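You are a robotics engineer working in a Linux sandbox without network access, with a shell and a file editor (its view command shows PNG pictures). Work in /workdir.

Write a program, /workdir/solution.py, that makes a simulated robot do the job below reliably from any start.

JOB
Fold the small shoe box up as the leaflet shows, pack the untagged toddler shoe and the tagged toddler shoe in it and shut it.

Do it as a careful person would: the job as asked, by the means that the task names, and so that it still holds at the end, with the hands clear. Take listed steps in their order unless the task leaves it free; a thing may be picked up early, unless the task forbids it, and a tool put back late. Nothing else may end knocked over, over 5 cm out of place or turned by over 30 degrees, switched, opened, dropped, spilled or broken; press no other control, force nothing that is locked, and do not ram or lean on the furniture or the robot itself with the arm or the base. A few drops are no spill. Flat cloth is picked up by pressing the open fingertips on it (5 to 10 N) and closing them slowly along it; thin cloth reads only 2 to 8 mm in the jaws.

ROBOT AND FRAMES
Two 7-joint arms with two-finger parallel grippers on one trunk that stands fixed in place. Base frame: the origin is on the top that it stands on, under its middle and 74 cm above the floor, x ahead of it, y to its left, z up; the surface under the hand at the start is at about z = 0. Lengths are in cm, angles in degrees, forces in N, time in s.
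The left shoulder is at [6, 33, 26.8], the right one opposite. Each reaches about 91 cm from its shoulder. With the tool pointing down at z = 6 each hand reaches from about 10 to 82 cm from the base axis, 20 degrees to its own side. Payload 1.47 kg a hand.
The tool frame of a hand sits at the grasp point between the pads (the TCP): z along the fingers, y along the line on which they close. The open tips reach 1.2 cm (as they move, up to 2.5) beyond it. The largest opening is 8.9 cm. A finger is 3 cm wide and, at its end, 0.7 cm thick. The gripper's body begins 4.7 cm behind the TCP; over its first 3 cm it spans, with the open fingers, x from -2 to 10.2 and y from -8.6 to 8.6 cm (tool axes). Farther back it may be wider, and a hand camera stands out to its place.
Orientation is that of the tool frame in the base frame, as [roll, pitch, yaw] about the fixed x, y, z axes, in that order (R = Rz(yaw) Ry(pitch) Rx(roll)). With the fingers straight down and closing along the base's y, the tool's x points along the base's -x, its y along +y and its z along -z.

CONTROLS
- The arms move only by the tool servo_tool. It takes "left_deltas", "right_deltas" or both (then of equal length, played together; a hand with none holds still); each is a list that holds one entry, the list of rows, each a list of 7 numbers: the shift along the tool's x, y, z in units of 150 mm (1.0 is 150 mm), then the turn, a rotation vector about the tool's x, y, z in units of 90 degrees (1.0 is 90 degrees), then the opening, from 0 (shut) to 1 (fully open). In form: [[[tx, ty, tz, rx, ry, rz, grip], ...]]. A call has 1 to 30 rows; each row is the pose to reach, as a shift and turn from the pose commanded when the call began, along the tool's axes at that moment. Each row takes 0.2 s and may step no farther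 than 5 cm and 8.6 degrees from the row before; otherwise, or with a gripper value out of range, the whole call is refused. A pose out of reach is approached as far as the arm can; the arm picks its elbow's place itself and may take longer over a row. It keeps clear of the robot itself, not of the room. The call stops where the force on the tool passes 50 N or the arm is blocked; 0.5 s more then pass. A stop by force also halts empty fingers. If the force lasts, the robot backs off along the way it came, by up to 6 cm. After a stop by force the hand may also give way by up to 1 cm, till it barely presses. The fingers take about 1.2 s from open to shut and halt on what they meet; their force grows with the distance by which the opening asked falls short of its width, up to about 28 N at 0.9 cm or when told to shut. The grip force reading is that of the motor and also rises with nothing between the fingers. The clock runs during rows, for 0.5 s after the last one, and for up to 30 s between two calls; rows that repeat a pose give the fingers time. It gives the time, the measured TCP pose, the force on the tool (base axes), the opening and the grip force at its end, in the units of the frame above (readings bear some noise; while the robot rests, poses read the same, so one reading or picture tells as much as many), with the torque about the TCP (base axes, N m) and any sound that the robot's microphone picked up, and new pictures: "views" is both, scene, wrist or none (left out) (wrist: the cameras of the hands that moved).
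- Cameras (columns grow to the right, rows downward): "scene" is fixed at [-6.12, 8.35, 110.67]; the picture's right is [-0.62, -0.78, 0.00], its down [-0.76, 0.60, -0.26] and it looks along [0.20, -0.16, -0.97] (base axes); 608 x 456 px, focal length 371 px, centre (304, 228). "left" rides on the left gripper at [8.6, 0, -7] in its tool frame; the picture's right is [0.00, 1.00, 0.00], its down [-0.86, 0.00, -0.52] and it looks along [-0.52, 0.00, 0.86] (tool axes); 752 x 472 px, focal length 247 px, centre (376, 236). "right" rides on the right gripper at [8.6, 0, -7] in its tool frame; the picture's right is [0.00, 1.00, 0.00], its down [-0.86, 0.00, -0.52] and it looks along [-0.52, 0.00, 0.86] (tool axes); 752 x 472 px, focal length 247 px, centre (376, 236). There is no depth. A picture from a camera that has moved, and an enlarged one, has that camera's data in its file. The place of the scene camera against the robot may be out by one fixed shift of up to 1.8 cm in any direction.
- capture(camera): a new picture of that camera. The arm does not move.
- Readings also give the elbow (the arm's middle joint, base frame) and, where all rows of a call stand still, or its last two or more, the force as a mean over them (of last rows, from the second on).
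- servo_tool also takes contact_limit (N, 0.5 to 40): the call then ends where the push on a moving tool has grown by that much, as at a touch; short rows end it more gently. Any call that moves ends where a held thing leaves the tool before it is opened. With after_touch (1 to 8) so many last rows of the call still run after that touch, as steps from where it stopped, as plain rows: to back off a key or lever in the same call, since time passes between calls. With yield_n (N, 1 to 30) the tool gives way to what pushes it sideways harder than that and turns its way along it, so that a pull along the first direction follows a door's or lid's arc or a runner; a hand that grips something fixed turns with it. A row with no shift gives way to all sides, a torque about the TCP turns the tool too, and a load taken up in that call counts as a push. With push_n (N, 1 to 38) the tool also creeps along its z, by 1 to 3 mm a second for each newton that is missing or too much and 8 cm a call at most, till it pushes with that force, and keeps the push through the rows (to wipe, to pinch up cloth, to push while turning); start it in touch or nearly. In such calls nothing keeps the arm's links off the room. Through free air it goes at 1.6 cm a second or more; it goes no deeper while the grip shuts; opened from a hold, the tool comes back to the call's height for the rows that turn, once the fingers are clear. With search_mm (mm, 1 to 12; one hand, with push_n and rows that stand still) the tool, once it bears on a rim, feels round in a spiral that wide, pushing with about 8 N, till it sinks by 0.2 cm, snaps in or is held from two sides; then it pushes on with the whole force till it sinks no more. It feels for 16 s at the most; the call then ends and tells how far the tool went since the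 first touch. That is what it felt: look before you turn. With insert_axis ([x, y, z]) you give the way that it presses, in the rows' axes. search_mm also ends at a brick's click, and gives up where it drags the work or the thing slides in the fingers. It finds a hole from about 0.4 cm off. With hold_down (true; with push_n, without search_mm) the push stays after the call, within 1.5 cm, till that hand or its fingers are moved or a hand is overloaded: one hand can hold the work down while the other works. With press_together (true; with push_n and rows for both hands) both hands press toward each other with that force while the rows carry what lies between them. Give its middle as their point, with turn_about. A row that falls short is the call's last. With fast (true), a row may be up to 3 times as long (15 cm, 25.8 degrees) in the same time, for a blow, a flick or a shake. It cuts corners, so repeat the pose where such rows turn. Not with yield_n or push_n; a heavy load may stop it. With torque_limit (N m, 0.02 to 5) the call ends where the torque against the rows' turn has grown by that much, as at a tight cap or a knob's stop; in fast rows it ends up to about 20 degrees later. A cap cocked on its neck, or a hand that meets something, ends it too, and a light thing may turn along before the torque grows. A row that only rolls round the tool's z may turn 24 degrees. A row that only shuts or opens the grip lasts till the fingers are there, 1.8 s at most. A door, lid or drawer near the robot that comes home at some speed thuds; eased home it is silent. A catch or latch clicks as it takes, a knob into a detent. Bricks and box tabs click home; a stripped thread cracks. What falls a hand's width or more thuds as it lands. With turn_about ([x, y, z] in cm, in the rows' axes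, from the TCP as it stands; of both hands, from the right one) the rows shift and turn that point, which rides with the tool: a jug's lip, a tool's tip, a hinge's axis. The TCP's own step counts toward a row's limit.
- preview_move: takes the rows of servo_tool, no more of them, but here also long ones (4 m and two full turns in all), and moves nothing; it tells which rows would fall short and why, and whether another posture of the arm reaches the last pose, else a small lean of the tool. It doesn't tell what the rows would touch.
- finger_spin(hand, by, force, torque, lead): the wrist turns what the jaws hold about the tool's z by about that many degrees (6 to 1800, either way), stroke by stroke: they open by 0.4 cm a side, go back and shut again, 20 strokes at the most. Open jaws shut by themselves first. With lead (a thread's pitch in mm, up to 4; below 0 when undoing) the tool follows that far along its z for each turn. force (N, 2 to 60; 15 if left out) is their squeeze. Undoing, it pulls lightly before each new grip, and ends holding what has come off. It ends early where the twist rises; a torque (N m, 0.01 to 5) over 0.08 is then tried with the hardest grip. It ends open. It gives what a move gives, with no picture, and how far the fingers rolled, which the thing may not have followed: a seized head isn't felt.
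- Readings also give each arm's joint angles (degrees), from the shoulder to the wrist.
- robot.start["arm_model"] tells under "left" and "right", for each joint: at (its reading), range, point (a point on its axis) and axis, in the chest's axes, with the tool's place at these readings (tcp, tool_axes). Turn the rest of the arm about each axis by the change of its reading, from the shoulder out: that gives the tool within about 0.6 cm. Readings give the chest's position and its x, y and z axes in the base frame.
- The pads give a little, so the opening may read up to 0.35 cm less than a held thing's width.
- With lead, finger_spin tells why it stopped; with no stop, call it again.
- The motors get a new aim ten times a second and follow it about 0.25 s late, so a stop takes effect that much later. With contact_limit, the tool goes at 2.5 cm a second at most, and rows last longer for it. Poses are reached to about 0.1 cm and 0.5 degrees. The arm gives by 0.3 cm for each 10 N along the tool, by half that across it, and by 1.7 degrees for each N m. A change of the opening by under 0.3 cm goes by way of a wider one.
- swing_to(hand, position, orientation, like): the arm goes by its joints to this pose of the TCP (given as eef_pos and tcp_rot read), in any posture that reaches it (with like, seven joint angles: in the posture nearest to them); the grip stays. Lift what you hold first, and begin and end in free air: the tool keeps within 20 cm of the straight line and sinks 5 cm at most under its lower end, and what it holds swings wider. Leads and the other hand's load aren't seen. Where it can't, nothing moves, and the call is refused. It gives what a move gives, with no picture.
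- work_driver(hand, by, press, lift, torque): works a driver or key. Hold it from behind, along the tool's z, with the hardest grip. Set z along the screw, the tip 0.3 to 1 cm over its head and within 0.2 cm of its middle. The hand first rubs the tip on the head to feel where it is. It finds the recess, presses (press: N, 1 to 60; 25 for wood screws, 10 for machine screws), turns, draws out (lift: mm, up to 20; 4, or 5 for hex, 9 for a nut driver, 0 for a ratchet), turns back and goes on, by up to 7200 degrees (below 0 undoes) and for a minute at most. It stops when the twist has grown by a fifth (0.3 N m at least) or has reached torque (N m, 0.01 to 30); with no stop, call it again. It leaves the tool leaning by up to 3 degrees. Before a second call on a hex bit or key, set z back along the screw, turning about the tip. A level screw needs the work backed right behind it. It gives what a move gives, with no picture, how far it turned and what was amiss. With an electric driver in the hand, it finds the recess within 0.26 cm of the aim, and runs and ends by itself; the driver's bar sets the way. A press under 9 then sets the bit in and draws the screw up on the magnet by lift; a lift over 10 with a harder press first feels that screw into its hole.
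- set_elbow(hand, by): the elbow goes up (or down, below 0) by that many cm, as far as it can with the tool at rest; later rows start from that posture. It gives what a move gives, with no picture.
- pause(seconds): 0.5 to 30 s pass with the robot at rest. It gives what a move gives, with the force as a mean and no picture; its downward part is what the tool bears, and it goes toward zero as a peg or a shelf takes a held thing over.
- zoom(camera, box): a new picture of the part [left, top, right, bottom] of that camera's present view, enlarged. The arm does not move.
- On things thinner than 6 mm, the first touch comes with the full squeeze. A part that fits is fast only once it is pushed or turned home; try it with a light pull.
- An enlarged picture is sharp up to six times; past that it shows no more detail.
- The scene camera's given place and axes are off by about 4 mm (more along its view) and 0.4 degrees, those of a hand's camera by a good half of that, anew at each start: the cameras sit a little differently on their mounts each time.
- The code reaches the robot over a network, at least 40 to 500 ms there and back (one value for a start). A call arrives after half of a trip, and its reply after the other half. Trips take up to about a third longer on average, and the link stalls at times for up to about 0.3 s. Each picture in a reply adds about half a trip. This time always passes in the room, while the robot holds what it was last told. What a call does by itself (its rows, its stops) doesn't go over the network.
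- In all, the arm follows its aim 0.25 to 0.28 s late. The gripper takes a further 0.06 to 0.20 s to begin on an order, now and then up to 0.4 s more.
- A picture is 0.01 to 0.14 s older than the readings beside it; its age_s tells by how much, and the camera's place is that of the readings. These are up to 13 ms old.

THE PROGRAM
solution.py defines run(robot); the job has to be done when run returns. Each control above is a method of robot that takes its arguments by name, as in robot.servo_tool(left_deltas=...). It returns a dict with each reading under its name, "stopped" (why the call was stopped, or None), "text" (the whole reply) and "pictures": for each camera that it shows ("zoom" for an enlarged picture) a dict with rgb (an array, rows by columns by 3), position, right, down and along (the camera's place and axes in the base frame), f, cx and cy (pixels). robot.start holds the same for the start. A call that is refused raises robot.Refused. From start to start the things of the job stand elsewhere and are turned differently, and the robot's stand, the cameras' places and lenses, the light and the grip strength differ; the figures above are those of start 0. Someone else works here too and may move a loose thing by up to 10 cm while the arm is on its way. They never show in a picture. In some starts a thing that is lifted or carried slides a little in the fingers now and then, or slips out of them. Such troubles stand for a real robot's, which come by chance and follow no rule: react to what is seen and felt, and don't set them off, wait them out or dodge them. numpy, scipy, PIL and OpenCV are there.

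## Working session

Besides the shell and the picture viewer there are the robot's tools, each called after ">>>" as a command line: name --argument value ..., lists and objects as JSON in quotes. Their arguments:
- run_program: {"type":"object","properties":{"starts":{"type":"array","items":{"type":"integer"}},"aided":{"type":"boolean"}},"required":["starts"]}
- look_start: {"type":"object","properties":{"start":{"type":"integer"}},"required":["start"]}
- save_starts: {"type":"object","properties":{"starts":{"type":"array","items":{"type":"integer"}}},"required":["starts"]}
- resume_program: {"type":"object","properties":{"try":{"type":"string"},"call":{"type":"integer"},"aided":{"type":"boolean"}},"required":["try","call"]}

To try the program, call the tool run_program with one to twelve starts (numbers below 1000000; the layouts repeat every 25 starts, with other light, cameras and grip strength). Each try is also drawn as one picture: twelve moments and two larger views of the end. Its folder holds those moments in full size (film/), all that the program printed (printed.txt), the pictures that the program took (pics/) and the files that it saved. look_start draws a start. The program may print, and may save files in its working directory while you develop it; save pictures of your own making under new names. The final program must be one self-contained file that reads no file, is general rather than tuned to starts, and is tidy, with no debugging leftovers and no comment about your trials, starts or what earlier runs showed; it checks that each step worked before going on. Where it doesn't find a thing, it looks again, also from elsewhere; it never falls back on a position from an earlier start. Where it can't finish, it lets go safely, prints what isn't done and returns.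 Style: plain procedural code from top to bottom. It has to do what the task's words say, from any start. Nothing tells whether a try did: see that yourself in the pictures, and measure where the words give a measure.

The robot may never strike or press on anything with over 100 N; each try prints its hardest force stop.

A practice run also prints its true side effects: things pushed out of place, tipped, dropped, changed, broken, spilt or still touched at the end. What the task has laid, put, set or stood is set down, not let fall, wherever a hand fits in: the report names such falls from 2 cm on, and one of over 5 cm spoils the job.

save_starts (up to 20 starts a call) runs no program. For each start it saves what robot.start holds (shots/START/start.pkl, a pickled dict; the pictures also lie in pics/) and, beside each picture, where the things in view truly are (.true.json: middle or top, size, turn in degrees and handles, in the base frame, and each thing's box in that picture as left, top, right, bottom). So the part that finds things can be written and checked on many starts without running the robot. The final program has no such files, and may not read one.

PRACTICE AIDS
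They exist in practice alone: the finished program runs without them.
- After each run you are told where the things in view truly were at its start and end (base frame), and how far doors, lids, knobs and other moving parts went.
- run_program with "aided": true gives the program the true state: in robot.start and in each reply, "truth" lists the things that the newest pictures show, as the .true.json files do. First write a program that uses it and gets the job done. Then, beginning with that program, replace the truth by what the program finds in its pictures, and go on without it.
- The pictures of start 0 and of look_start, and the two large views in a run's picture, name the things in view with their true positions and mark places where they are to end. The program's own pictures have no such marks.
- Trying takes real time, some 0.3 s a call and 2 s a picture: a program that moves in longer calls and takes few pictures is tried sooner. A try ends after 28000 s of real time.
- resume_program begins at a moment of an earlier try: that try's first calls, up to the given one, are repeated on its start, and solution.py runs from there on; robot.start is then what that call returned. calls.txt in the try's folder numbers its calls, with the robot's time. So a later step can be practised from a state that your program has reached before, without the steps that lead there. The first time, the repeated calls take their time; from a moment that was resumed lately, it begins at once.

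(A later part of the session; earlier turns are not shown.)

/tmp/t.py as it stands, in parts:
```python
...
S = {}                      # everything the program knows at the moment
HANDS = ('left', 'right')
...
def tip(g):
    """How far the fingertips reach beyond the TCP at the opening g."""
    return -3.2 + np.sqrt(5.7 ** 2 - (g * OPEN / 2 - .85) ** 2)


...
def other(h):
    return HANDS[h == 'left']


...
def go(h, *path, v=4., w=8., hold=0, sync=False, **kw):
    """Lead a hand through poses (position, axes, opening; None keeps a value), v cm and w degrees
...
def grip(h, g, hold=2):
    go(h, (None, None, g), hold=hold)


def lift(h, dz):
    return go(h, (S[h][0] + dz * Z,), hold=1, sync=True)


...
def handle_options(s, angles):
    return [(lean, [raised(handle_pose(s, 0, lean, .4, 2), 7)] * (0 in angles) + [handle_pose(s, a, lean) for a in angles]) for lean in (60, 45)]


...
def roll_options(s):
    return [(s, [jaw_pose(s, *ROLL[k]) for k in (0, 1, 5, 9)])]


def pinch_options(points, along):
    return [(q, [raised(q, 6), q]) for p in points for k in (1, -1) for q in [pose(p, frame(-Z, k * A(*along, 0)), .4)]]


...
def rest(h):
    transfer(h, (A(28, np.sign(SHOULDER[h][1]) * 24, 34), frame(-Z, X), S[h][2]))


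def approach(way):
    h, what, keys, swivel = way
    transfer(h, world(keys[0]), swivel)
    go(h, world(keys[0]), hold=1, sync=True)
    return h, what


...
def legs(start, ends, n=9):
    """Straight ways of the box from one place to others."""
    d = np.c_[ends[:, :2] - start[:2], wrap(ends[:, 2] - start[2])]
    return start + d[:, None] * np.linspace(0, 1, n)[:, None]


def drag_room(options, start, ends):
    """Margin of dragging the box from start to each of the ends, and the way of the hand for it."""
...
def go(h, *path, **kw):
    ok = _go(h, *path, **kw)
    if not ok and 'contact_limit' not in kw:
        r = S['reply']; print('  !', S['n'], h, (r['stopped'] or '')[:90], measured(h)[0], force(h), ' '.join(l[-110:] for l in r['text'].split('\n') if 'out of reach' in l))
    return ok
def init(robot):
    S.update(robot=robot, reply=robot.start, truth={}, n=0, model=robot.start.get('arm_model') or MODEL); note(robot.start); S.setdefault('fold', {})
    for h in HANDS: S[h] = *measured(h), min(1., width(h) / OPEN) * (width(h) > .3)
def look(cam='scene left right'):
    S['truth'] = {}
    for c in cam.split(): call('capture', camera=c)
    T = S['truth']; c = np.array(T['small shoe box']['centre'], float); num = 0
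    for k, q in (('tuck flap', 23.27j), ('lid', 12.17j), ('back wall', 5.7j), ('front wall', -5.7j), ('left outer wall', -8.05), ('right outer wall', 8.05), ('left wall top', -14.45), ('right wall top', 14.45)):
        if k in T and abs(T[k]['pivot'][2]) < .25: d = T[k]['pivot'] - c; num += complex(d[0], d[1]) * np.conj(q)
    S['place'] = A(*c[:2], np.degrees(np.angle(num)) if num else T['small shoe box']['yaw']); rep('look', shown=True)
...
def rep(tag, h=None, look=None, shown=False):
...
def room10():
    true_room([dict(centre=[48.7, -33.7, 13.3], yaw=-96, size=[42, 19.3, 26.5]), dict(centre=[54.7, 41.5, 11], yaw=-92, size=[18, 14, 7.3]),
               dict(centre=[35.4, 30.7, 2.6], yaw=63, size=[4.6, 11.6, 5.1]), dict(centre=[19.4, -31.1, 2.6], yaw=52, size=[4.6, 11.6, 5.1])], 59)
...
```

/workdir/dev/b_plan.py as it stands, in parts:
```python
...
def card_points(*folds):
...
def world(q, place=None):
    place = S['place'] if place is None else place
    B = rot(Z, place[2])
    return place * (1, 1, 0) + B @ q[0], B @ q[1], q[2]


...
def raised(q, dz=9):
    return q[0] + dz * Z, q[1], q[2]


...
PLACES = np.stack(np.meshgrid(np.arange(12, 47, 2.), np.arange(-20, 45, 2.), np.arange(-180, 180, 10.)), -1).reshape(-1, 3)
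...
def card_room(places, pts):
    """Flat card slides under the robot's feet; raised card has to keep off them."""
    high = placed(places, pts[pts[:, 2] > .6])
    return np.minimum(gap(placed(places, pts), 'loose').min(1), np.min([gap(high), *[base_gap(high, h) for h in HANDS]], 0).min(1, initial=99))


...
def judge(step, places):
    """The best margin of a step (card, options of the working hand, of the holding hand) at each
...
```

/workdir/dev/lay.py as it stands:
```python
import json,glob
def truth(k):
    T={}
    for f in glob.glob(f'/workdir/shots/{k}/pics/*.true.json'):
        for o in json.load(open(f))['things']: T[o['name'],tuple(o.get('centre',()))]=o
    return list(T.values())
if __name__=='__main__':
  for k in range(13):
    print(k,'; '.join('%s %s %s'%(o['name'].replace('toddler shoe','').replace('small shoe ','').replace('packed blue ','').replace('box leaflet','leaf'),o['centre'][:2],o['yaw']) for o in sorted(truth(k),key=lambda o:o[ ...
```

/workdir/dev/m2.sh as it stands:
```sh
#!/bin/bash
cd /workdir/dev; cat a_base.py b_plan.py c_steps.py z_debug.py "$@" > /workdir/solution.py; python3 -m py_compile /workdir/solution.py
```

```bash
cd /workdir/dev && cat b_plan.py
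```

```text
# ---------------------------------------------------------------- the blank
# Box frame: u across the base, v toward the lid, z up. A place is (x, y, yaw) of that frame.

def mirrored(*half):
    return A(*half, *[(-u, v) for u, v in half[::-1]])


# name: (parent, point on the crease, outward direction, outline when flat)
PANELS = {
    'base': (None, (0, 0), (1, 0), mirrored((8.05, -5.7), (8.05, 5.7))),
    'front': ('base', (0, -5.7), (0, -1), mirrored((7.85, -12), (7.85, -5.7))),
    'back': ('base', (0, 5.7), (0, 1), mirrored((7.85, 5.7), (7.85, 12.17))),
    'lid': ('back', (0, 12.17), (0, 1), mirrored((7.25, 12.17), (7.25, 23.27))),
    'tuck': ('lid', (0, 23.27), (0, 1), mirrored((7, 23.27), (7, 27.6), (5.2, 29.4))),
}
for s in (1, -1):
    EAR = A((7.8, 5.85), (13.2, 5.85), (13.2, 10.3), (11.4, 11.75), (7.8, 11.75))
    PANELS['front ear', s] = 'front', (7.8 * s, 0), (s, 0), EAR * (s, -1)
    PANELS['back ear', s] = 'back', (7.8 * s, 0), (s, 0), EAR * (s, 1)
    PANELS['wing', s] = 'lid', (7.25 * s, 0), (s, 0), A((7.25, 12.5), (10.8, 14.2), (12.95, 17.2), (12.95, 21.1), (7.25, 22.9)) * (s, 1)
    for name, parent, u0, u1, v in (('outer', 'base', 8.05, 14.45, 5.82), ('top', ('outer', s), 14.45, 15.05, 5.82), ('inner', ('top', s), 15.05, 21.35, 5.45)):
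        PANELS[name, s] = parent, (u0 * s, 0), (s, 0), A((u0, -v), (u1, -v), (u1, v), (u0, v)) * (s, 1)


def panels(fold):
    """The corners of each panel in the box frame, with the creases at the angles in fold."""
    moved, out = {None: (np.eye(3), .09 * Z)}, {}
    for name, (parent, point, way, outline) in PANELS.items():
        R, t = moved[parent]
        Q, point = rot(A(way[1], -way[0], 0), fold.get(name, 0)), A(*point, 0)
        R, t = moved[name] = R @ Q, t + R @ (point - Q @ point)
        out[name] = outline @ R[:, :2].T + t
    return out


def card_points(*folds):
    pts = []
    for fold in folds:
        for corners in panels(fold).values():
            for a, b in zip(corners, np.roll(corners, 1, 0)):
                pts += [*np.linspace(a, b, int(np.linalg.norm(a - b) / 3) + 2), (a + b) / 4 + corners.mean(0) / 2]
    pts = A(*pts)
    return pts[np.unique(np.round(pts / 1.5), axis=0, return_index=True)[1]]


def placed(places, p, R=None):
    """Box-frame points p (and axes R) at each of the places."""
    B = rot(Z, places[:, 2])
    P = places[:, None] * (1, 1, 0) + p @ np.swapaxes(B, 1, 2)
    return P if R is None else (P, B[:, None] @ R)


def world(q, place=None):
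    place = S['place'] if place is None else place
    B = rot(Z, place[2])
    return place * (1, 1, 0) + B @ q[0], B @ q[1], q[2]


def pose(point, R, g=0, on=None):
    """The pose that puts a point of the tool (the middle between the tips by default) at this point."""
    return A(*point) - R @ (tip(g) * Z if on is None else on), R, g


def raised(q, dz=9):
    return q[0] + dz * Z, q[1], q[2]


# ---------------------------------------------------------------- room for the arms

SHOULDER = {'left': A(6, 33, 26.8), 'right': A(6, -33, 26.8)}
# Spheres (x, y, z, radius in the tool frame) round the fingers, gripper, camera and wrist
BALLS = A((0, 0, .5, 1.8), (0, 3.2, -3.6, 2), (0, -3.2, -3.6, 2), (.4, 2.3, -7.5, 3.3), (.4, -2.3, -7.5, 3.3),
          (0, 1.3, -12.5, 4), (0, -1.3, -12.5, 4), (-4.3, 0, -10.2, 2.3), (9.2, 0, -8.3, 2.4), (5.8, 0, -11, 1.3),
          (0, 0, -18.5, 4.2), (0, 0, -24.7, 4.8))
RADII = np.r_[BALLS[:, 3], 5.5, 6, 6, 6.5, 8, 6.5]      # then four on the forearm, the elbow and the upper arm
WRIST, ELBOW = 12, 16
CORNER = A(-40, -90, 0)
GRID = np.stack(np.meshgrid(np.arange(130), np.arange(190), indexing='ij'), -1) + CORNER[:2]
PLACES = np.stack(np.meshgrid(np.arange(12, 47, 2.), np.arange(-20, 45, 2.), np.arange(-180, 180, 10.)), -1).reshape(-1, 3)


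def distances(mask):
    outside, inside = (cv2.distanceTransform(m.astype(np.uint8), cv2.DIST_L2, 5) for m in (~mask, mask))
    return outside - inside - .5 + mask


def disc(x, y, r):
    return norm(GRID - (x, y))[..., 0] - r


def field(things):
    """Distance to the nearest of the things (footprint distances, height) on a 1 cm grid."""
    out = np.full((130, 190, 70), 99, np.float32)
    for d, top in things:
        d, up = d[..., None], np.arange(70) - top
        out = np.minimum(out, np.where(up > 0, np.hypot(np.maximum(d, 0), up), d), dtype=np.float32)
    return out


def set_room(things):
    S['loose'] = field(things)
    S['room'] = np.minimum(S['loose'], field([(disc(0, 0, 3), 200), (disc(0, 0, 5.5), 10), (disc(6, 0, 4), 9)]))


def gap(P, name='room'):
    i = np.clip(P - CORNER + .5, 0, (129, 189, 69)).astype(int)
    return S[name][i[..., 0], i[..., 1], i[..., 2]]


def base_gap(P, h, r=6.8, top=30):
    return np.hypot(norm(P[..., :2] - SHOULDER[h][:2])[..., 0], np.maximum(P[..., 2] - top, 0)) - r


def card_room(places, pts):
    """Flat card slides under the robot's feet; raised card has to keep off them."""
    high = placed(places, pts[pts[:, 2] > .6])
    return np.minimum(gap(placed(places, pts), 'loose').min(1), np.min([gap(high), *[base_gap(high, h) for h in HANDS]], 0).min(1, initial=99))


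def arm_balls(h, P, R, g, elbow, wrist):
    b = BALLS[:, :3].copy()
    b[:3] += g * A((0, 0, -1), (0, 3.6, -2.2), (0, -3.6, -2.2))
    links = [wrist + (elbow - wrist) * t for t in (0, .25, .5, .75, 1)] + [(elbow + SHOULDER[h]) / 2]
    return np.concatenate([P[..., None, :] + b @ np.swapaxes(R, -1, -2), np.stack(links, -2)], -2)


def free_room(h, balls):
    near = balls[..., :14, :]
    shoulder = norm(near - SHOULDER[other(h)] - 4 * Z)[..., 0] - 14.5
    bases = (np.min([base_gap(near, h, 5.5), base_gap(near, other(h)), shoulder], 0) - RADII[:14]).min(-1)
    return np.minimum(np.minimum((gap(balls) - RADII).min(-1), bases), S['wall'] - 12 - balls[..., ELBOW, 1])


def apart(a, b):
    d = norm(a[..., 1:, None, :] - b[..., None, 1:, :])[..., 0] - RADII[1:, None] - RADII[1:]
    return d.min((-1, -2))


def reach(h, P, R, g, swivel):
    """Margin, wrist roll and body spheres of an arm at tool poses, its elbow swung out by swivel."""
    z = R[..., 2]
    flange = P - 24.68 * z - SHOULDER[h]
    m = square(flange * (1, 1, 0), z)
    for _ in range(4):
        wrist = flange - 7.6 * m
        D, a = norm(wrist), unit(wrist)
        n = square(Z, a)
        n = n * cos(swivel) + np.cross(a, n) * sin(swivel)
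        upper = np.arccos(np.clip((D * D - 346.5) / (59.54 * D), -1, 1))
        fore = np.arccos(np.clip((D * D + 346.5) / (70.22 * D), -1, 1)) + .2225
        f = a * np.cos(fore) - n * np.sin(fore)
        f = f - dot(f, z) * z
        m = square(f * np.sign(dot(f, m)) + .15 * m, z)
    balls = arm_balls(h, P, R, g, SHOULDER[h] + 29.77 * (a * np.cos(upper) + n * np.sin(upper)), SHOULDER[h] + wrist)
    roll = np.arctan2(dot(m, R[..., 1]), dot(m, R[..., 0]))[..., 0]
    return np.minimum(np.minimum(D - 14.5, 63 - D)[..., 0], free_room(h, balls)), roll, balls


def path_room(h, P, R, g, swivel):
    """The same over paths (the last axis but the coordinates), on which the wrist cannot flip."""
    m, roll, balls = reach(h, P, R, g, swivel)
    roll = np.degrees(np.abs(np.unwrap(roll))).max(-1)
    return np.minimum(np.minimum(m.min(-1), (170 - roll) / 5), 3) - abs(swivel) / 40, balls


def ways(h, places, options):
    """For each option (what, key poses) and swivel: margins and body spheres at the places."""
    out = []
    for option in options:
        keys = option[1]
        P, R = placed(places, A(*[q[0] for q in keys]), A(*[q[1] for q in keys]))
        out += [(*path_room(h, P, R, max(q[2] for q in keys), swivel), (h, *option, swivel)) for swivel in (0, -30, 30)]
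    return out


def judge(step, places):
    """The best margin of a step (card, options of the working hand, of the holding hand) at each
    place, and the ways of the two hands that give it."""
    card, work, aid = step
    limit = card_room(places, card) + 1.5
    best, how = np.full(len(places), -99.), np.empty(len(places), object)
    ok = np.flatnonzero(limit > 0)
    for h in HANDS:
        helpers = ways(other(h), places[ok], aid)
        for m, balls, way in ways(h, places[ok], work):
            for m2, balls2, way2 in helpers or [(m, None, None)]:
                both = np.minimum(np.minimum(m, m2), limit[ok])
                k = np.flatnonzero(both > np.maximum(best[ok], -2))
                both = both[k]
                if aid:
                    both = np.minimum(both, apart(balls[k], balls2[k, -1:]).min(1))
                up = both > best[ok[k]]
                best[ok[k[up]]] = both[up]
                how[ok[k[up]]] = dict(work=way, aid=way2)
    return best, how


# ---------------------------------------------------------------- moving the arms through the room

def forward(h, q):
    """Tool pose, and points on and directions of the joint axes, at joint angles q."""
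    m = S['model'][h]
    R, t, points, axes = np.broadcast_to(np.eye(3), (*q.shape[:-1], 3, 3)), 26.8 * Z, [], []
    for k in range(7):
        p, Q = A(*m['point'][k]), rot(m['axis'][k], q[..., k] - m['at'][k])
        points.append(R @ p + t)
        axes.append(R @ A(*m['axis'][k]))
        t, R = t + (R @ (p - Q @ p)[..., None])[..., 0], R @ Q
    return R @ A(*m['tcp']) + t, R @ A(*m['tool_axes']).T, A(*points), A(*axes)


def posture(h, p, R, swivel):
    balls = reach(h, p, R, 0, swivel)[2]
    wrist = balls[WRIST] - SHOULDER[h]
    low, high = A(*S['model'][h]['range']).T
    found = []
    for roll in (-110, 110):
        q = A(-np.sign(SHOULDER[h][1]) * np.degrees(np.arctan2(wrist[1], wrist[0])), 0, 0, 120, 0, 60, roll)
        for weight in [1] * 25 + [1e-3] * 10:
            P, Q, points, axes = forward(h, q)
            e = np.r_[(p - P) / 30, Rot.from_matrix(R @ Q.T).as_rotvec(), weight * (balls[ELBOW] - points[3]) / 30]
            J = np.vstack([np.cross(axes, P - points).T / 30, axes.T,
                           weight * np.cross(axes, points[3] - points).T / 30 * (np.arange(7) < 3)])
            d = np.linalg.solve(J.T @ J + 1e-3 * np.eye(7), J.T @ e)
            q = np.clip(q + np.degrees(d) * min(1, .4 / (np.abs(d).max() + 1e-9)), low + 1, high - 1)
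        found.append((np.linalg.norm(e[:6]) * 100 + (abs(q[2]) + abs(q[4])) / 90, tuple(q)))
    return A(*min(found)[1])


def body(h, q):
    P, R, points, _ = forward(h, q)
    return arm_balls(h, P, R, S[h][2], points[3], points[5])


def posture_room(h, q):
    b = body(h, q)
    card = placed(S['place'][None], card_points(S['fold']))[0]
    card = card[card[:, 2] > 1]
    near = norm(b[..., :WRIST, None, :] - card)[..., 0].min(-1, initial=99) - RADII[:WRIST]
    return np.min([free_room(h, b), near.min(-1), (b[..., 2] - RADII).min(-1) - 2, apart(b, body(other(h), joints(other(h))))], 0)


def transfer(h, goal, swivel=0):
    """Take a hand by its joints to a pose in free air, round whatever is in the way."""
    if abs(goal[2] - S[h][2]) > .01:
        grip(h, goal[2], 0)
    q0, q1 = joints(h), posture(h, goal[0], goal[1], swivel)
    low, high = A(*S['model'][h]['range']).T
    enough = min(2.5, *posture_room(h, A(q0, q1))) - .3
    random = np.random.default_rng(0)
    best = -99, None
    for spread in (0, 10, 20, 20, 30, 30, 40, 40):
        via = np.linspace(q0, q1, 4) + random.normal(0, spread, (40 if spread else 1, 4, 7)) * A(0, 1, 1, 0)[:, None]
        via[:, 1:3] = np.clip(via[:, 1:3], np.maximum(low + 3, (-180, -70, -180, 30, -100, 0, -180)), high - 8)
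        t = np.linspace(0, 1, 9)[:, None]
        q = via[:, :3, None] * (1 - t) + via[:, 1:, None] * t
        room = np.minimum(posture_room(h, q.reshape(-1, 7)).reshape(len(via), -1).min(1), enough)
        k = np.argmax(room - 1e-4 * np.abs(np.diff(via, axis=1)).sum((1, 2)))
        if room[k] > best[0]:
            best = room[k], via[k, 1:] if spread or np.abs(q1 - q0).max() > 90 else [q1]
        if room[k] >= enough:
            break
    if best[0] < min(enough, 0) - 1:
        raise Stuck('no free way for the %s arm' % h)
    for q in best[1]:
        p, R = forward(h, q)[:2]
        try:
            stopped = call('swing_to', hand=h, position=p.tolist(), like=q.tolist(),
                           orientation=Rot.from_matrix(R).as_euler('xyz', degrees=True).tolist())['stopped']
        except S['robot'].Refused as e:
            print('refused', h, joints(h), q, e)
            stopped = not go(h, *zip(*forward(h, np.linspace(joints(h), q, 8))[:2]), v=3, hold=1)
        S[h] = *measured(h), goal[2]
        if stopped:
            raise Stuck('the %s arm met something' % h)
```

```bash
cd /workdir/dev && cat c_steps.py && cat z_debug.py && cat e16.py
```

```text
# ---------------------------------------------------------------- hand poses in the box frame

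def lowest(R):
    """The lowest corner of the shut fingertips."""
    return A(-1.5 * np.sign(round(R[2, 0], 3)), -.7 * np.sign(round(R[2, 1], 3)), TIP)


def press_options(away, *spots):
    """Shut fingertips holding the card down at spots (u, v, lean of the hand away from the work)."""
    d, out = A(*away, 0), []
    for u, v, lean in spots:
        for x in (d, np.cross(Z, d), -np.cross(Z, d)):
            R = frame(-Z * cos(lean) - d * sin(lean), x)
            q = pose((u, v, 0), R, 0, lowest(R))
            out.append((q, [raised(q), q]))
    return out


def edge_options(crease, way, length):
    """The narrow side of the upright fingers against a flap's edge, r from its crease and z high."""
    out = []
    for roll in (1, -1):
        def at(r, z, R=frame(-Z, roll * A(*way, 0)), on=A(-1.5 * roll, 0, TIP)):
            return pose(A(*crease, z) + A(*way, 0) * r, R, 0, on)
        out.append((at, [at(length + .8, 10), at(length + .8, 0), at(-4.3, .8), at(0, 10)]))
    return out


def ear_pose(s, a, R, z=1.6, r=4.):
    n = A(s * sin(a), -cos(a), 0)
    return pose(A(7.8 * s, -5.65, z) + r * A(s * cos(a), sin(a), 0) + n * (.1 + abs(n[0]) + 1.5 * abs(n[1])), R)


def ear_options(s):
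    out = []
    for R in (frame(-Z, Y), frame(-Z, -Y)):
        start = pose((11.8 * s, -12.2, 1.6), R)
        out.append((R, [raised(start), start, ear_pose(s, 90, R), ear_pose(s, 180, R)]))
    return out


def flap_options(s):
    return [(at, [*keys[:2], at(-9.5, 7.5), at(-8, 15)]) for at, keys in edge_options((14.75 * s, -1), (s, 0), 6.6)]


def handle_pose(s, a, lean, g=0, back=0):
    """The hand on a back ear, with the back wall raised by a."""
    Q = rot(X, a)
    R = Q @ frame((0, -sin(lean), -cos(lean)), -Y)
    return pose(A(7.72 * s, 5.7, .09) + Q @ A(0, 3.7, 3.1) + R[:, 2] * (1.3 - back), R, g)


def handle_options(s, angles):
    return [(lean, [raised(handle_pose(s, 0, lean, .4, 2), 7)] * (0 in angles) + [handle_pose(s, a, lean) for a in angles]) for lean in (60, 45)]


def jaw_pose(s, u, z, gap, lean):
    """Jaws across a side wall, with the inner fingertip at u, z."""
    R = frame((-s * sin(lean), 0, -cos(lean)), -Y)
    return pose(A(s * u, -1.2, z) + (gap / 2 + .35) * A(s * cos(lean), 0, -sin(lean)), R, gap / OPEN)


ROLL = ((18, 14, 8.8, 10), (18, 7.5, 8.8, 10), (13, 8.3, 8.8, 10), (8.5, 9, 8.8, 10), (6, 8.3, 8.8, 10), (4.7, 6.8, 8.8, 10),
        (4.5, 5.5, 8, 10), (4.9, 3.8, 6, 7), (5.8, 2.7, 3.8, 3), (6.5, 2.5, 1.8, 0))


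def roll_options(s):
    return [(s, [jaw_pose(s, *ROLL[k]) for k in (0, 1, 5, 9)])]


def pinch_options(points, along):
    return [(q, [raised(q, 6), q]) for p in points for k in (1, -1) for q in [pose(p, frame(-Z, k * A(*along, 0)), .4)]]


# ---------------------------------------------------------------- basic moves

def rest(h):
    transfer(h, (A(28, np.sign(SHOULDER[h][1]) * 24, 34), frame(-Z, X), S[h][2]))


def approach(way):
    h, what, keys, swivel = way
    transfer(h, world(keys[0]), swivel)
    go(h, world(keys[0]), hold=1, sync=True)
    return h, what


def bear_down(h, push=20):
    for _ in range(4):
        missing = push - force(h)[2]
        if missing > 3:
            go(h, (S[h][0] - missing / 30 * Z,), v=.25, hold=2)


def press(way):
    h, q = approach(way)
    go(h, world(raised(q, .8)), hold=1, sync=True)
    go(h, world(q), v=.25, hold=2)
    bear_down(h)


def unpress(h):
    lift(h, 3)
    lift(h, 7)


def lift_edge(way, outward, length):
    """Raise a flat flap to about 35 degrees by its edge, with the finger well under it."""
    h, local = approach(way)

    def at(r, z):
        return world(local(r, z))
    go(h, at(length + .8, .6), hold=1, sync=True)
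    go(h, at(length + .6, .2), v=.2, hold=1, sync=True)
    for r in length - .5 - .35 * np.arange(4):
        go(h, at(r + .9, -.02), at(r + .5, -.06), at(r, -.06), at(r, .45), v=.15, hold=3)
        push = force(h) @ rot(Z, S['place'][2]) @ A(*outward, 0)
        if push > 2.5:
            break
        go(h, at(r + .9, .4), at(r + .6, 0), v=.4)
    r += (push - 5.5) / 15
    print('catch',r,push,force(other(h)))
    bear_down(other(h))
    go(h, *[at((r + a / 250) * cos(a), (r + a / 250) * sin(a)) for a in range(10, 41, 5)], v=.25, hold=2)
    go(h, at(length + .8, .7 * length), at(length + .8, .3), at(length + .4, .15), v=1.5, hold=1)
    go(h, at(length - .4, .15), at(.92 * length - .45, .17 * length), at(.86 * length - .3, .3 * length), v=.25, hold=1)
    return h, at


def fold_over(how, outward, length, top, r=4.3):
    """Fold a flat flap right over, so that it springs back to about upright."""
    press(how['aid'])
    h, at = lift_edge(how['work'], outward, length)

    def arc(r, a):
        return at(r * cos(a), r * sin(a))
    go(h, *[arc(r, a) for a in np.linspace(42, top, 13)], v=.8, hold=6)
    rep('top', h)
    go(h, arc(r, 140), arc(r + .3, 110), arc(r + 1.5, 70), at(2, 9), v=1.5, hold=1, sync=True)
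    unpress(other(h))


def sweep_ear(how, s, top=172):
    press(how['aid'])
    h, R = approach(how['work'])
    go(h, world(how['work'][2][1]), v=2, hold=1, sync=True)
    go(h, *[world(ear_pose(s, a, R)) for a in range(-20, 91, 10)], v=.8, hold=1)
    go(h, *[world(ear_pose(s, a, R)) for a in np.linspace(100, top, 8)], v=.8, hold=6)
    rep('top', h); print(force(other(h)))
    go(h, *[world(ear_pose(s, a, R)) for a in (150, 130, 110, 90, 70)], world(raised(ear_pose(s, 70, R))), v=1.5, hold=1, sync=True)
    unpress(other(h))


def raise_flap(how, s):
    """Stand a side flap up and bend it over the front ear; it springs back to half open."""
    press(how['aid'])
    h, at = lift_edge(how['work'], (s, 0), 6.6)
    rep('lifted', h, 'scene ' + h)
    for path in (((17.2, 5.8), (13.4, 8.3)), ((9, 9), (6.5, 8.5)), ((5, 7.2),)):
        go(h, *[at(u - 14.75, z) for u, z in path], v=.8, hold=2)
        rep('flap', h, 'scene ' + h)
    go(h, at(-8, 9), at(-5.5, 11), at(-4, 15), v=1.5, hold=1, sync=True)
    unpress(other(h))


def raise_back(way, s):
    h, lean = approach(way)
    go(h, world(handle_pose(s, 0, lean, .4, 2)), world(handle_pose(s, 0, lean, .4)), v=1.5, hold=1)
    grip(h, 0)
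    rep('ear', h)
    go(h, *[world(handle_pose(s, a, lean)) for a in range(10, 91, 10)], w=5, hold=2)
    rep('back up', h, 'scene ' + h)
    return h, lean


def roll_wall(way):
    h, s = approach(way)
    go(h, world(jaw_pose(s, *ROLL[1])), v=2, hold=1)
    for k in ROLL[2:]:
        go(h, world(jaw_pose(s, *k)), v=.7, hold=1)
        rep(str(k[:2]), h, 'scene ' + h); print([l for l in S['reply']['text'].split('\n') if 'sound' in l])
    grip(h, 0)
    rep('squeezed', h, 'scene ' + h); print([l for l in S['reply']['text'].split('\n') if 'sound' in l])


def legs(start, ends, n=9):
    """Straight ways of the box from one place to others."""
    d = np.c_[ends[:, :2] - start[:2], wrap(ends[:, 2] - start[2])]
    return start + d[:, None] * np.linspace(0, 1, n)[:, None]


def drag_room(options, start, ends):
    """Margin of dragging the box from start to each of the ends, and the way of the hand for it."""
    path = legs(start, ends).reshape(-1, 3)
    card = card_room(path, card_points(S['fold'])).reshape(len(ends), -1)
    limit = card.min(1) - min(card[0, 0], 0) + 1.5
    best, how = np.full(len(ends), -99.), np.empty(len(ends), object)
    for h in HANDS:
        for q, keys in options:
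            P, R = placed(path, q[0][None], q[1][None])
            for swivel in (0, -30, 30):
                m = np.minimum(limit, path_room(h, P.reshape(len(ends), -1, 3), R.reshape(len(ends), -1, 3, 3), q[2], swivel)[0])
                up = m > best
                best[up], how[up] = m[up], dict(work=(h, q, keys, swivel))
    return best, how


def drag(way, end):
    rest(other(way[0]))
    h, q = approach(way)
    go(h, world(q), hold=1)
    grip(h, 0)
    go(h, *[world((*q[:2], 0), place) for place in legs(S['place'], end[None])[0]], v=1.5, w=4, hold=1)
    S['place'] = end
    grip(h, q[2])
    lift(h, 7)


def arrange(steps, handles):
    """Bring the box to where the first of the steps can be done, and as many after it as may be."""
    m, how = judge(steps[0], S['place'][None])
    if m[0] < 1:
        places = PLACES[card_room(PLACES, steps[0][0]) > -.5]
        m = judge(steps[0], places)[0]
        places, m = places[m > 0], m[m > 0]
        room, drags = drag_room(handles, S['place'], places)
        score = going = np.minimum(np.minimum(m, room + 1), 2.5)
        for step in steps[1:]:
            k = going > 1
            going = np.where(k, going, 0)
            going[k] = np.clip(judge(step, places[k])[0], 0, going[k])
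            score = score + going
        k = np.argmax(score - np.abs(np.diff(legs(S['place'], places, 2), axis=1))[:, 0] @ (.01, .01, .003))
        print('drag', S['place'], places[k], len(places), m[k], room[k], score[k])
        drag(drags[k]['work'], places[k])
        look()
        m, how = judge(steps[0], S['place'][None])
    print('margin', m, *[(w[0], w[3]) for w in how[0].values() if w])
    return how[0]


import json
np.set_printoptions(precision=2, suppress=True, linewidth=200)
_call, _go = call, go
def note(r):
    for o in r.get('truth', []) or []: S['truth'][o['name'].replace('small shoe box ', '')] = o
def call(name, **kw):
    r = _call(name, **kw); S['n'] = S.get('n', 0) + 1; note(r)
    with open('log.jsonl', 'a') as f: f.write(json.dumps({'n': S['n'], 'name': name, 'kw': kw, 'r': {k: v for k, v in r.items() if k not in ('pictures',)}}, default=lambda o: np.asarray(o).tolist()) + '\n')
    return r
def go(h, *path, **kw):
    ok = _go(h, *path, **kw)
    if not ok and 'contact_limit' not in kw:
        r = S['reply']; print('  !', S['n'], h, (r['stopped'] or '')[:90], measured(h)[0], force(h), ' '.join(l[-110:] for l in r['text'].split('\n') if 'out of reach' in l))
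    return ok
def init(robot):
    S.update(robot=robot, reply=robot.start, truth={}, n=0, model=robot.start.get('arm_model') or MODEL); note(robot.start); S.setdefault('fold', {})
    for h in HANDS: S[h] = *measured(h), min(1., width(h) / OPEN) * (width(h) > .3)
def look(cam='scene left right'):
    S['truth'] = {}
    for c in cam.split(): call('capture', camera=c)
    T = S['truth']; c = np.array(T['small shoe box']['centre'], float); num = 0
    for k, q in (('tuck flap', 23.27j), ('lid', 12.17j), ('back wall', 5.7j), ('front wall', -5.7j), ('left outer wall', -8.05), ('right outer wall', 8.05), ('left wall top', -14.45), ('right wall top', 14.45)):
        if k in T and abs(T[k]['pivot'][2]) < .25: d = T[k]['pivot'] - c; num += complex(d[0], d[1]) * np.conj(q)
    S['place'] = A(*c[:2], np.degrees(np.angle(num)) if num else T['small shoe box']['yaw']); rep('look', shown=True)
def here(h):
    p, R = measured(h); return rot(Z, S['place'][2]).T @ (p + R[:, 2] * tip(min(1, width(h) / OPEN)) - S['place'] * (1, 1, 0))
def short(k): return ''.join(w[0] for w in k.split()) if k != 'lid' else 'lid'
def rep(tag, h=None, look=None, shown=False):
    s = '%3d %s' % (S['n'], tag)
    if h: s += ' p%s F%s w%.2f' % (here(h).round(2), (force(h) @ rot(Z, S['place'][2])).round(1), width(h))
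    if look:
        S['truth'] = {}
        for c in look.split(): call('capture', camera=c)
    if look or shown:
        b = S['truth'].get('small shoe box', {})
        s += ' box%s %s t%s ' % (b.get('centre'), b.get('yaw'), b.get('tilt')) + ' '.join('%s=%.0f' % (short(k), o['now']) for k, o in sorted(S['truth'].items()) if abs(o.get('now', 0)) > 1.5)
    print(s.replace('  ', ' '))
def true_room(T, wall):
    def rect(o):
        d = (GRID - o['centre'][:2]) @ rot(Z, o['yaw'])[:2, :2]
        return (np.abs(d) <= A(*o['size'][:2]) / 2).all(-1)
    set_room([(distances(rect(o)), o['centre'][2] + o['size'][2] / 2) for o in T] + [(60.5 - GRID[..., 0], 200)]); S['wall'] = wall
def room10():
    true_room([dict(centre=[48.7, -33.7, 13.3], yaw=-96, size=[42, 19.3, 26.5]), dict(centre=[54.7, 41.5, 11], yaw=-92, size=[18, 14, 7.3]),
               dict(centre=[35.4, 30.7, 2.6], yaw=63, size=[4.6, 11.6, 5.1]), dict(centre=[19.4, -31.1, 2.6], yaw=52, size=[4.6, 11.6, 5.1])], 59)
MODEL = {'left': {'at': [29.89, 9.88, 11.12, 99.28, -2.01, 71.02, -138.5], 'range': [[-175.0, 175.0], [-116.0, 118.0], [-175.0, 175.0], [-3.0, 181.0], [-175.0, 175.0], [-95.0, 178.0], [-175.0, 175.0]], 'point': [[6.0, 33.0, 0.0], [6.0, 33.0, 0.0], [10.36, 30.49, 28.87], [14.26, 27.09, 27.98], [40.58, 4.16, 24.17], [40.58, 4.16, 24.17], [46.27, -0.88, 14.47]], 'axis': [[0.0, 0.0, -1.0], [0.4983, 0.867, 0.0], [-0.1488, 0.0855, -0.9852], [0.6537, 0.756, -0.0331], [-0.7082, 0.6266, 0.3252], [0.6627, 0.7489, 0.0], [0.0, 0.0, 1.0]], 'slides': [False, False, False, False, False, False, False], 'tcp': [46.27, -0.88, -0.51], 'tool_axes': [[-1.0, 0.0, 0.0], [0.0, 1.0, 0.0], [0.0, 0.0, -1.0]]}, 'right': {'at': [-87.65, -14.83, -1.04, 124.34, -0.28, 70.49, 91.44], 'range': [[-175.0, 175.0], [-116.0, 118.0], [-175.0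, 175.0], [-3.0, 181.0], [-175.0, 175.0], [-95.0, 178.0], [-175.0, 175.0]], 'point': [[6.0, -33.0, 0.0], [6.0, -33.0, 0.0], [5.69, -25.51, 28.33], [5.81, -30.58, 29.67], [6.64, -65.44, 25.54], [6.64, -65.44, 25.54], [6.83, -73.04, 15.84]], 'axis': [[0.0, 0.0, 1.0], [0.9992, 0.041, 0.0], [-0.0105, 0.2557, 0.9667], [0.9997, 0.0234, 0.0046], [0.0237, -0.9423, -0.334], [0.9997, 0.0251, 0.0], [0.0, 0.0, -1.0]], 'slides': [False, False, False, False, False, False, False], 'tcp': [6.83, -73.04, 0.86], 'tool_axes': [[-1.0, -0.0001, 0.0], [-0.0001, 1.0, 0.0], [0.0, 0.0, -1.0]]}}
def run(robot):
    init(robot); room10(); S['fold']={'front':82,('front ear',1):90}; look('scene right')
    handles=pinch_options([(4,-5.7,3.3),(-4,-5.7,3.3)],(1,0))
    card=card_points(S['fold'])
    ears={s:(card,ear_options(s),press_options((0,1),(0,17,0),(0,10.5,15),(0,17,15))) for s in (1,-1)}
    backs={s:(card,edge_options((7.8*s,8.3),(s,0),5.4),press_options((-s,0),(-13*s,4,0),(-5*s,8.3,22),(-13*s,4,15))) for s in (1,-1)}
    flap={s:(card,flap_options(s),press_options((-s,0),(-13*s,0,0),(-13*s,0,15))) for s in (1,-1)}
    for s in (-1,):
        how=arrange([ears[s],backs[1],backs[-1]],handles)
        for h in HANDS: rest(h)
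        sweep_ear(how,s); S['fold']['front ear',s]=90; look()
    for s in (1,-1):
        how=arrange([backs[s],backs[-s]],handles)
        for h in HANDS: rest(h)
        fold_over(how,(s,0),5.4,164,3.8); S['fold']['back ear',s]=90; look()
    how=arrange([flap[1]],handles)
    for h in HANDS: rest(h)
    raise_flap(how,1); look()
```

```bash
cd /workdir && cat dev/e17.py && ls runs/031_start10 && tail -5 runs/031_start10/calls.txt && python3 dev/lay.py && cat shots/10/*scene*.true.json 2>/dev/null | head -c 3000; ls shots/10 pics | head -30
```

```text
import re
def run(robot):
    init(robot); room10(); look('scene right'); lift('right',10)
    rng=np.random.default_rng(1); out=[]
    for it in range(14):
        for h in HANDS:
            for tries in range(30):
                p=A(rng.uniform(18,40),np.sign(SHOULDER[h][1])*rng.uniform(3,25),rng.uniform(9,15)); R=frame((*rng.normal(0,.25,2),-1),(*rng.normal(0,1,2),0)); sw=rng.choice([0,0,30,-30])
                m,roll,b=reach(h,p,R,0,sw)
                if m>3 and abs(roll)<2.7 and apart(b,body(other(h),joints(other(h))))>4:
                    try: transfer(h,(p,R,0),sw); break
                    except (robot.Refused,Stuck) as e: print('refused',h,p,sw,e); S[h]=*measured(h),0
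        for h in HANDS:
            b=body(h,joints(h)); o=body(other(h),joints(other(h))); p,R,_=S[h]
            for a,t in ((b[3],o[3]),(b[11],o[11]),(b[11],o[14]),(b[13],o[13]),(b[3],SHOULDER[other(h)]*(1,1,.5)),(b[11],SHOULDER[other(h)]+5*Z),(b[3],A(0,0,b[3,2])),(b[3],A(6,0,7)),(b[3],SHOULDER[h]*(1,1,.5))):
                d=t-a; d[2]=max(d[2],5-p[2])
                r=robot.preview_move(**{h+'_deltas':[[[*(R.T@d/15).tolist(),0,0,0,0]]]})
                out.append(dict(h=h,q=joints(h).tolist(),qo=joints(other(h)).tolist(),d=d.tolist(),text=r['text']))
    json.dump(out,open('prev.json','w')); print(out[0]['text'],out[6]['text'])
calls.txt
film
film.png
log.jsonl
pics
printed.txt
solution.py
271 472.6 s servo_tool
272 473.9 s servo_tool
273 474.0 s capture
274 474.1 s capture
275 474.3 s capture
0 cell lid [22.5, -94.0] -90.0; heel light [15.5, -94.0] -95.0; carton [54.7, 31.5] -92.0; shank [5.5, -99.0] -98.0; box [17.5, -9.6] -92.0; tagged  [21.3, -38.2] 142.0; untagged  [7.9, 19.0] 142.0
1 leaf [48.7, -28.1] -102.0; carton [54.7, 41.5] -92.0; box [24.3, 4.8] 169.0; tagged  [25.0, -42.8] -26.0; untagged  [24.7, 33.3] 138.0
2 leaf [51.0, -10.7] -90.0; box [11.8, 17.9] -84.0; tagged  [25.3, -12.8] 45.0; untagged  [17.0, 42.8] -82.0
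3 leaf [44.4, -17.2] -95.0; carton [49.7, 56.5] -92.0; carton [49.5, 57.0] -87.0; box [1.4, 16.4] -82.0; tagged  [18.9, -9.1] 171.0; untagged  [28.9, 31.4] 81.0
4 leaf [47.1, -22.3] -82.0; carton [54.7, 51.5] -92.0; carton [54.5, 52.0] -87.0; box [17.0, 13.8] -93.0; tagged  [19.0, -21.1] 3.0; untagged  [25.7, 32.3] 121.0
5 leaf [46.5, -10.1] -89.0; box [2.5, 16.7] -93.0; tagged  [21.3, -10.4] -58.0; untagged  [15.8, 46.5] -124.0
6 leaf [43.6, -16.5] -94.0; box [4.7, 18.1] -88.0; tagged  [16.3, -16.3] 32.0; untagged  [9.7, 52.7] 152.0
7 leaf [52.4, -23.9] -88.0; box [18.7, 16.9] -67.0; tagged  [18.9, -24.9] -107.0; untagged  [20.6, 39.8] 66.0
8 leaf [48.3, -44.4] -86.0; cell lid [22.5, -94.0] -90.0; cell rest [29.0, -94.0] -90.0; heel light [15.5, -94.0] -95.0; carton [54.7, 31.5] -92.0; shank [5.5, -99.0] -98.0; box [11.3, -14.2] -88.0; tagged  [21.2, -37.6] -67.0; untagged  [18.3, 14.1] -162.0
9 leaf [48.2, -26.3] -99.0; carton [54.7, 51.5] -92.0; carton [54.5, 52.0] -87.0; box [12.6, 12.9] -89.0; tagged  [28.1, -21.2] -153.0; untagged  [26.2, 28.0] 92.0
10 leaf [48.7, -33.7] -96.0; carton [54.7, 41.5] -92.0; carton [54.5, 42.0] -87.0; box [17.3, 7.3] -100.0; tagged  [19.4, -31.1] 52.0; untagged  [35.4, 30.7] 63.0
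11 leaf [46.9, -15.8] -85.0; box [12.5, 13.7] -78.0; tagged  [20.4, -16.4] -92.0; untagged  [17.1, 48.4] 135.0
12 heel light [15.5, -94.0] -95.0; box [17.4, -12.6] -71.0; tagged  [21.6, -37.0] 128.0; untagged  [17.5, 17.1] -76.0
pics:

shots/10:
pics
start.pkl
```

View /workdir/start0/pics/000_left.png

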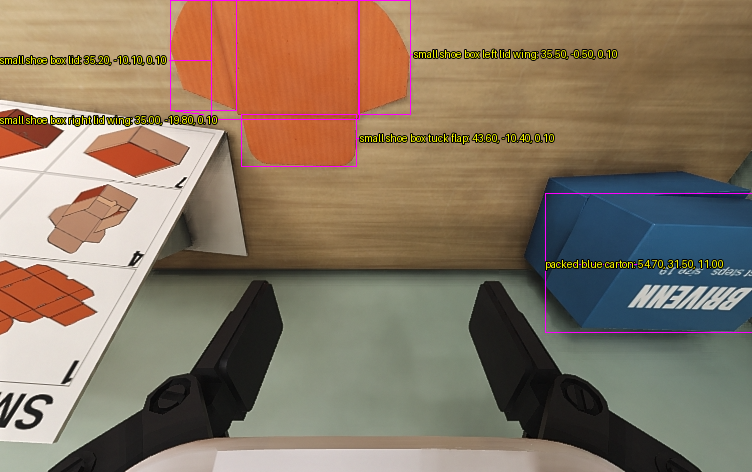

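```bash
cd /workdir/dev && cat > e18.py <<'EOF'
def fix_front(way):
    h, q = approach((way[0], way[1], [raised((way[1][0] - 1.6 * Y + (tip(.4) - tip(1)) * -Z, way[1][1], 1), 6)], way[3]))
    go(h, world((q[0] - 1.6 * Y - (tip(.4) - tip(1)) * Z, q[1], 1)), hold=1)
    go(h, world((q[0] - .4 * Y, q[1], .15)), v=.2, hold=1)
    go(h, world((q[0], q[1], 0)), hold=3)
    rep('pinched', h, 'scene')
    return h, q
def run(robot):
    init(robot); room10(); S['fold']={'front':70,('outer',1):35,('top',1):23,('inner',1):23}
    for s in (1,-1): S['fold']['front ear',s]=90; S['fold']['back ear',s]=90
    look('scene right')
    handles=pinch_options([(4,-5.7,3.3),(-4,-5.7,3.3)],(1,0))
    card=card_points(S['fold']); up=card_points({**S['fold'],'back':90})
    R=(np.r_[card,up],handle_options(-1,(0,45,90)),[])
    L=(up,roll_options(1),handle_options(-1,(90,)))
    places=PLACES[card_room(PLACES,card)>-.5]
    mL=judge(L,places)[0]; k=mL>0; places,mL=places[k],mL[k]
    mR,hR=judge(R,places); room,drags=drag_room(handles,S['place'],places)
    sc=np.minimum(np.minimum(mL,mR),room+1)-np.abs(np.diff(legs(S['place'], places, 2), axis=1))[:, 0] @ (.01, .01, .003)
    for k in np.argsort(-sc)[:6]: print(places[k],mL[k],mR[k],room[k],hR[k]['work'][:2],[(w[0],w[3]) for w in judge(L,places[k][None])[1][0].values()])
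    k=np.argmax(sc); way=drags[k]['work']
    rest(other(way[0]))
    h,q=fix_front(way)
    go(h, *[world((*q[:2], 0), place) for place in legs(S['place'], places[k][None])[0]], v=1.5, w=4, hold=1)
    S['place']=places[k]; grip(h,.4); lift(h,7); S['fold']['front']=82; look()
    for h in HANDS: rest(h)
    look()
EOF
./m2.sh e18.py
```

```text
(no output)
```

>>> resume_program --try "031_start10" --call 275 --aided true

```text
start 10: the program ran to its end; ended at 503 s after 25 calls; force stops 3, the hardest at 56 N; side effects: none; picture: runs/032_start10/film.png
truly, at the start (base frame, cm): small shoe box middle [17.3, 7.3, 0.1], turned -100.0 degrees; untagged toddler shoe middle [35.4, 30.7, 2.6], turned 63.0 degrees; small shoe box inside top [17.7, 7.3, 0.2], turned -100.0 degrees; tagged toddler shoe middle [19.4, -31.1, 2.6], turned 52.0 degrees; small shoe box tuck flap middle [43.0, 2.8, 0.1], turned to -0.0 degrees (shut 90.0, open 0.0); small shoe box right lid wing middle [33.1, -5.3, 0.1], turned to 0.0 degrees (shut 90.0, open 0.0); small shoe box lid middle [34.7, 4.3, 0.1], turned to -0.0 degrees (shut 90.0, open 0.0); box leaflet middle [48.7, -33.7, 13.3], turned -96.0 degrees; small shoe box right back ear middle [24.1, -4.4, 0.1], turned to 0.0 degrees (shut 90.0, open 0.0); small shoe box left lid wing middle [36.5, 13.7, 0.1], turned to 0.0 degrees (shut 90.0, open 0.0); packed blue carton middle [54.7, 41.5, 11.0], turned -92.0 degrees; small shoe box back wall middle [26.1, 5.8, 0.1], turned to -0.0 degrees (shut 90.0, open 0.0); small shoe box left back ear middle [27.7, 16.0, 0.1], turned to 0.0 degrees (shut 90.0, open 0.0); packed blue carton middle [54.5, 42.0, 3.7], turned -87.0 degrees; small shoe box left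 inner wall middle [20.5, 25.2, 0.1], turned to 0.0 degrees (shut 90.0, open 0.0); small shoe box right outer wall middle [15.3, -3.8, 0.1], turned to -0.0 degrees (shut 90.0, open 0.0)
truly, at the end (base frame, cm): small shoe box middle [26.1, 4.0, 0.1], turned -80.0 degrees; untagged toddler shoe middle [35.4, 30.7, 2.6], turned 63.0 degrees; small shoe box inside top [26.5, 4.1, 0.2], turned -80.0 degrees; tagged toddler shoe middle [19.4, -31.1, 2.6], turned 52.0 degrees; box leaflet middle [48.7, -33.7, 13.3], turned -96.0 degrees; small shoe box left inner wall middle [23.0, 21.9, 0.1], turned to -0.2 degrees (shut 90.0, open 0.0); small shoe box left front ear middle [17.9, 13.1, 3.1], turned to -10.0 degrees (shut 90.0, open 0.0); small shoe box left wall top middle [23.6, 18.5, 0.1], turned to 0.2 degrees (shut 90.0, open 0.0); small shoe box left back ear middle [33.0, 15.7, 0.1], turned to 0.7 degrees (shut 90.0, open 0.0); small shoe box left outer wall middle [24.2, 15.2, 0.1], turned to 0.0 degrees (shut 90.0, open 0.0); small shoe box right inner wall middle [29.2, -13.8, 0.1], turned to -0.1 degrees (shut 90.0, open 0.0); small shoe box right wall top middle [28.6, -10.5, 0.1], turned to 0.6 degrees (shut 90.0, open 0.0); small shoe box right front ear middle [23.9, -4.4, 3.4], turned to 87.3 degrees (shut 90.0, open 0.0); small shoe box left lid wing middle [42.0, 16.5, 0.1], turned to 1.1 degrees (shut 90.0, open 0.0); small shoe box right outer wall middle [28.0, -7.1, 0.1], turned to 0.0 degrees (shut 90.0, open 0.0); small shoe box front wall middle [20.1, 3.0, 3.2], turned to 82.6 degrees (shut 90.0, open 0.0)
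truly, parts that move: small shoe box tuck flap turns from 90 (shut) to 0 (open) degrees: -0 at the start, -0 to 0.5 on the way, 0.5 at the end; small shoe box right lid wing turns from 90 (shut) to 0 (open) degrees: 0 at the start, 0 to 0.5 on the way, 0.5 at the end; small shoe box lid turns from 90 (shut) to 0 (open) degrees: -0 at the start, -0 to 0.1 on the way, -0 at the end; small shoe box right back ear turns from 90 (shut) to 0 (open) degrees: 0 at the start, 0 to 0.4 on the way, 0.3 at the end; small shoe box left lid wing turns from 90 (shut) to 0 (open) degrees: 0 at the start, 0 to 1.2 on the way, 1.1 at the end; small shoe box back wall turns from 90 (shut) to 0 (open) degrees: -0 at the start, -0.2 to 1.3 on the way, -0 at the end; small shoe box left back ear turns from 90 (shut) to 0 (open) degrees: 0 at the start, 0 to 0.8 on the way, 0.7 at the end; small shoe box left inner wall turns from 90 (shut) to 0 (open) degrees: 0 at the start, -0.2 to 0 on the way, -0.2 at the end
 2 look box[34.9, 3.6, 0.1] -92.0 t0 fw=77 lfe=-10 rfe=87
[ 26.   4. -80.] 1.7040594240251865 1.9500000000000002 1.5 ('left', 45) [('left', -30), ('right', 0)]
[ 26.   2. -80.] 1.7040594240251865 1.9500000000000002 1.5 ('left', 45) [('right', 30), ('left', 0)]
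[ 24.   4. -70.] 1.4195444107055666 1.4195444107055666 1.5 ('left', 45) [('left', -30), ('right', 0)]
[ 24.   6. -70.] 1.7040594240251847 1.4236797861529227 1.5 ('left', 45) [('left', -30), ('right', 0)]
[ 26.   0. -80.] 1.3842368998501335 2.495629978179932 1.5 ('right', 45) [('right', 30), ('left', 0)]
[ 22.   6. -70.] 1.6339809417724611 1.3618958672040038 1.5 ('left', 45) [('right', 30), ('left', 0)]
 13 pinched p[ 4.04 -5.71 3.41] F[ 0.1 -0.9 2.8] w0.22 box[34.9, 3.5, 0.1] -92.0 t0 fw=90 lfe=-10 rfe=87
 20 look box[26.1, 4.0, 0.1] -80.0 t0 fw=83 lfe=-10 rfe=87
 25 look box[26.1, 4.0, 0.1] -80.0 t0 fw=83 lfe=-10 rfe=87
```

```bash
cd /workdir && cat runs/031_start10/printed.txt | cut -c1-200; head -3 runs/032_start10/calls.txt; sed -n '110,116p;272,280p' runs/032_start10/calls.txt;  sed -n '110,116p' runs/031_start10/calls.txt
```

```text
 2 look box[26.1, 4.8, 0.1] -92.0 t0 fw=73 rfe=87
drag [ 26.1   4.8 -91.8] [ 24.   2. -80.] 1035 1.9023988511537384 3.0 4.4899986054872345
  ! 9 left stopped in row 3 (left hand): the force on the tool passed its limit at 50 N (the readings [20.41  0.92  8.54] [ 0.7 -0.2 -0.2] 
 16 look box[29.8, 3.5, 0.1] -81.0 t0 fw=56 lfe=-5 rfe=87
margin [2.] ('right', 0) ('left', -30)
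 30 top p[-4.12 -3.34 1.68] F[ 0.1 0.3 -0. ] w0.01
[-3.54  4.93 18.03]
 36 look box[29.8, 3.5, 0.1] -81.0 t0 fw=62 lfe=88
drag [ 29.8    3.5  -80.83] [ 24.   4. -90.] 1097 2.790699672698975 2.0 5.0
 52 look box[24.0, 3.7, 0.1] -92.0 t0 fw=56 lfe=88 rfe=87
margin [3.] ('right', 0) ('left', 0)
catch 5.115213151343519 8.728197270152776 [-2.5   4.35 17.39]
 73 top p[5.69 8.41 0.94] F[-0.1 -0.  0.2] w0.01
 79 look box[24.0, 3.6, 0.1] -92.0 t0 lfe=88 rbe=91 rfe=87
margin [3.] ('left', 0) ('right', 0)
catch 5.529844065603418 14.94766098405126 [-5.22 -6.39 22.66]
104 top p[-5.58 8.25 1.01] F[-0. -0.  0.2] w0.00
110 look box[24.2, 3.4, 0.1] -93.0 t0 lbe=90 lfe=88 rbe=91 rfe=87
drag [ 24.2    3.4  -93.37] [ 30.   4. -90.] 672 3.0 2.0 2.5
126 look box[24.2, 3.4, 0.1] -93.0 t0 fw=56 lbe=90 lfe=88 rbe=91 rfe=87
margin [-1.16] ('right', -30) ('left', 0)
catch 6.21911603647158 7.286740547073708 [-2.47  4.29 20.  ]
146 lifted p[21.99 -1.12 2. ] F[ 9.4 -0.8 3.7] w0.01 box[24.3, 3.4, 0.1] -93.0 t0 fw=56 lbe=90 lfe=88 rbe=91 rfe=87 riw=17 rwt=12
149 flap p[15.02 -1.04 8.28] F[0.5 0.2 0.3] w0.01 box[24.3, 3.4, 0.2] -93.0 t1 fw=56 lbe=90 lfe=88 rbe=91 rfe=87 riw=24 row=26 rwt=45
152 flap p[ 8.05 -1.06 8.49] F[-0.2 0.4 0.7] w0.01 box[24.3, 3.4, 0.1] -93.0 t0 fw=56 lbe=90 lfe=88 rbe=91 rfe=87 riw=22 row=65 rwt=64
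155 flap p[ 6.28 -0.96 7.47] F[-1.9 -0.8 5.5] w0.01 box[24.3, 3.4, 0.1] -93.0 t0 fw=56 lbe=90 lfe=88 rbe=91 rfe=99 riw=25 row=76 rwt=69
163 look box[24.2, 3.4, 0.1] -93.0 t0 fw=56 lbe=90 lfe=88 rbe=91 rfe=87 riw=11 row=35 rwt=35
1 0.2 s capture
2 1.6 s servo_tool
3 6.7 s swing_to
110 182.1 s servo_tool
111 183.1 s servo_tool
112 184.7 s servo_tool
113 185.4 s capture
114 185.6 s capture
115 200.7 s swing_to
116 202.0 s servo_tool
272 468.3 s servo_tool
273 468.4 s capture
274 468.5 s capture
275 468.7 s capture
276 469.3 s capture
277 469.5 s capture
278 476.0 s swing_to
279 477.7 s swing_to
280 479.5 s swing_to
110 182.1 s servo_tool
111 183.1 s servo_tool
112 184.7 s servo_tool
113 185.4 s capture
114 185.6 s capture
115 200.7 s swing_to
116 202.1 s servo_tool
```

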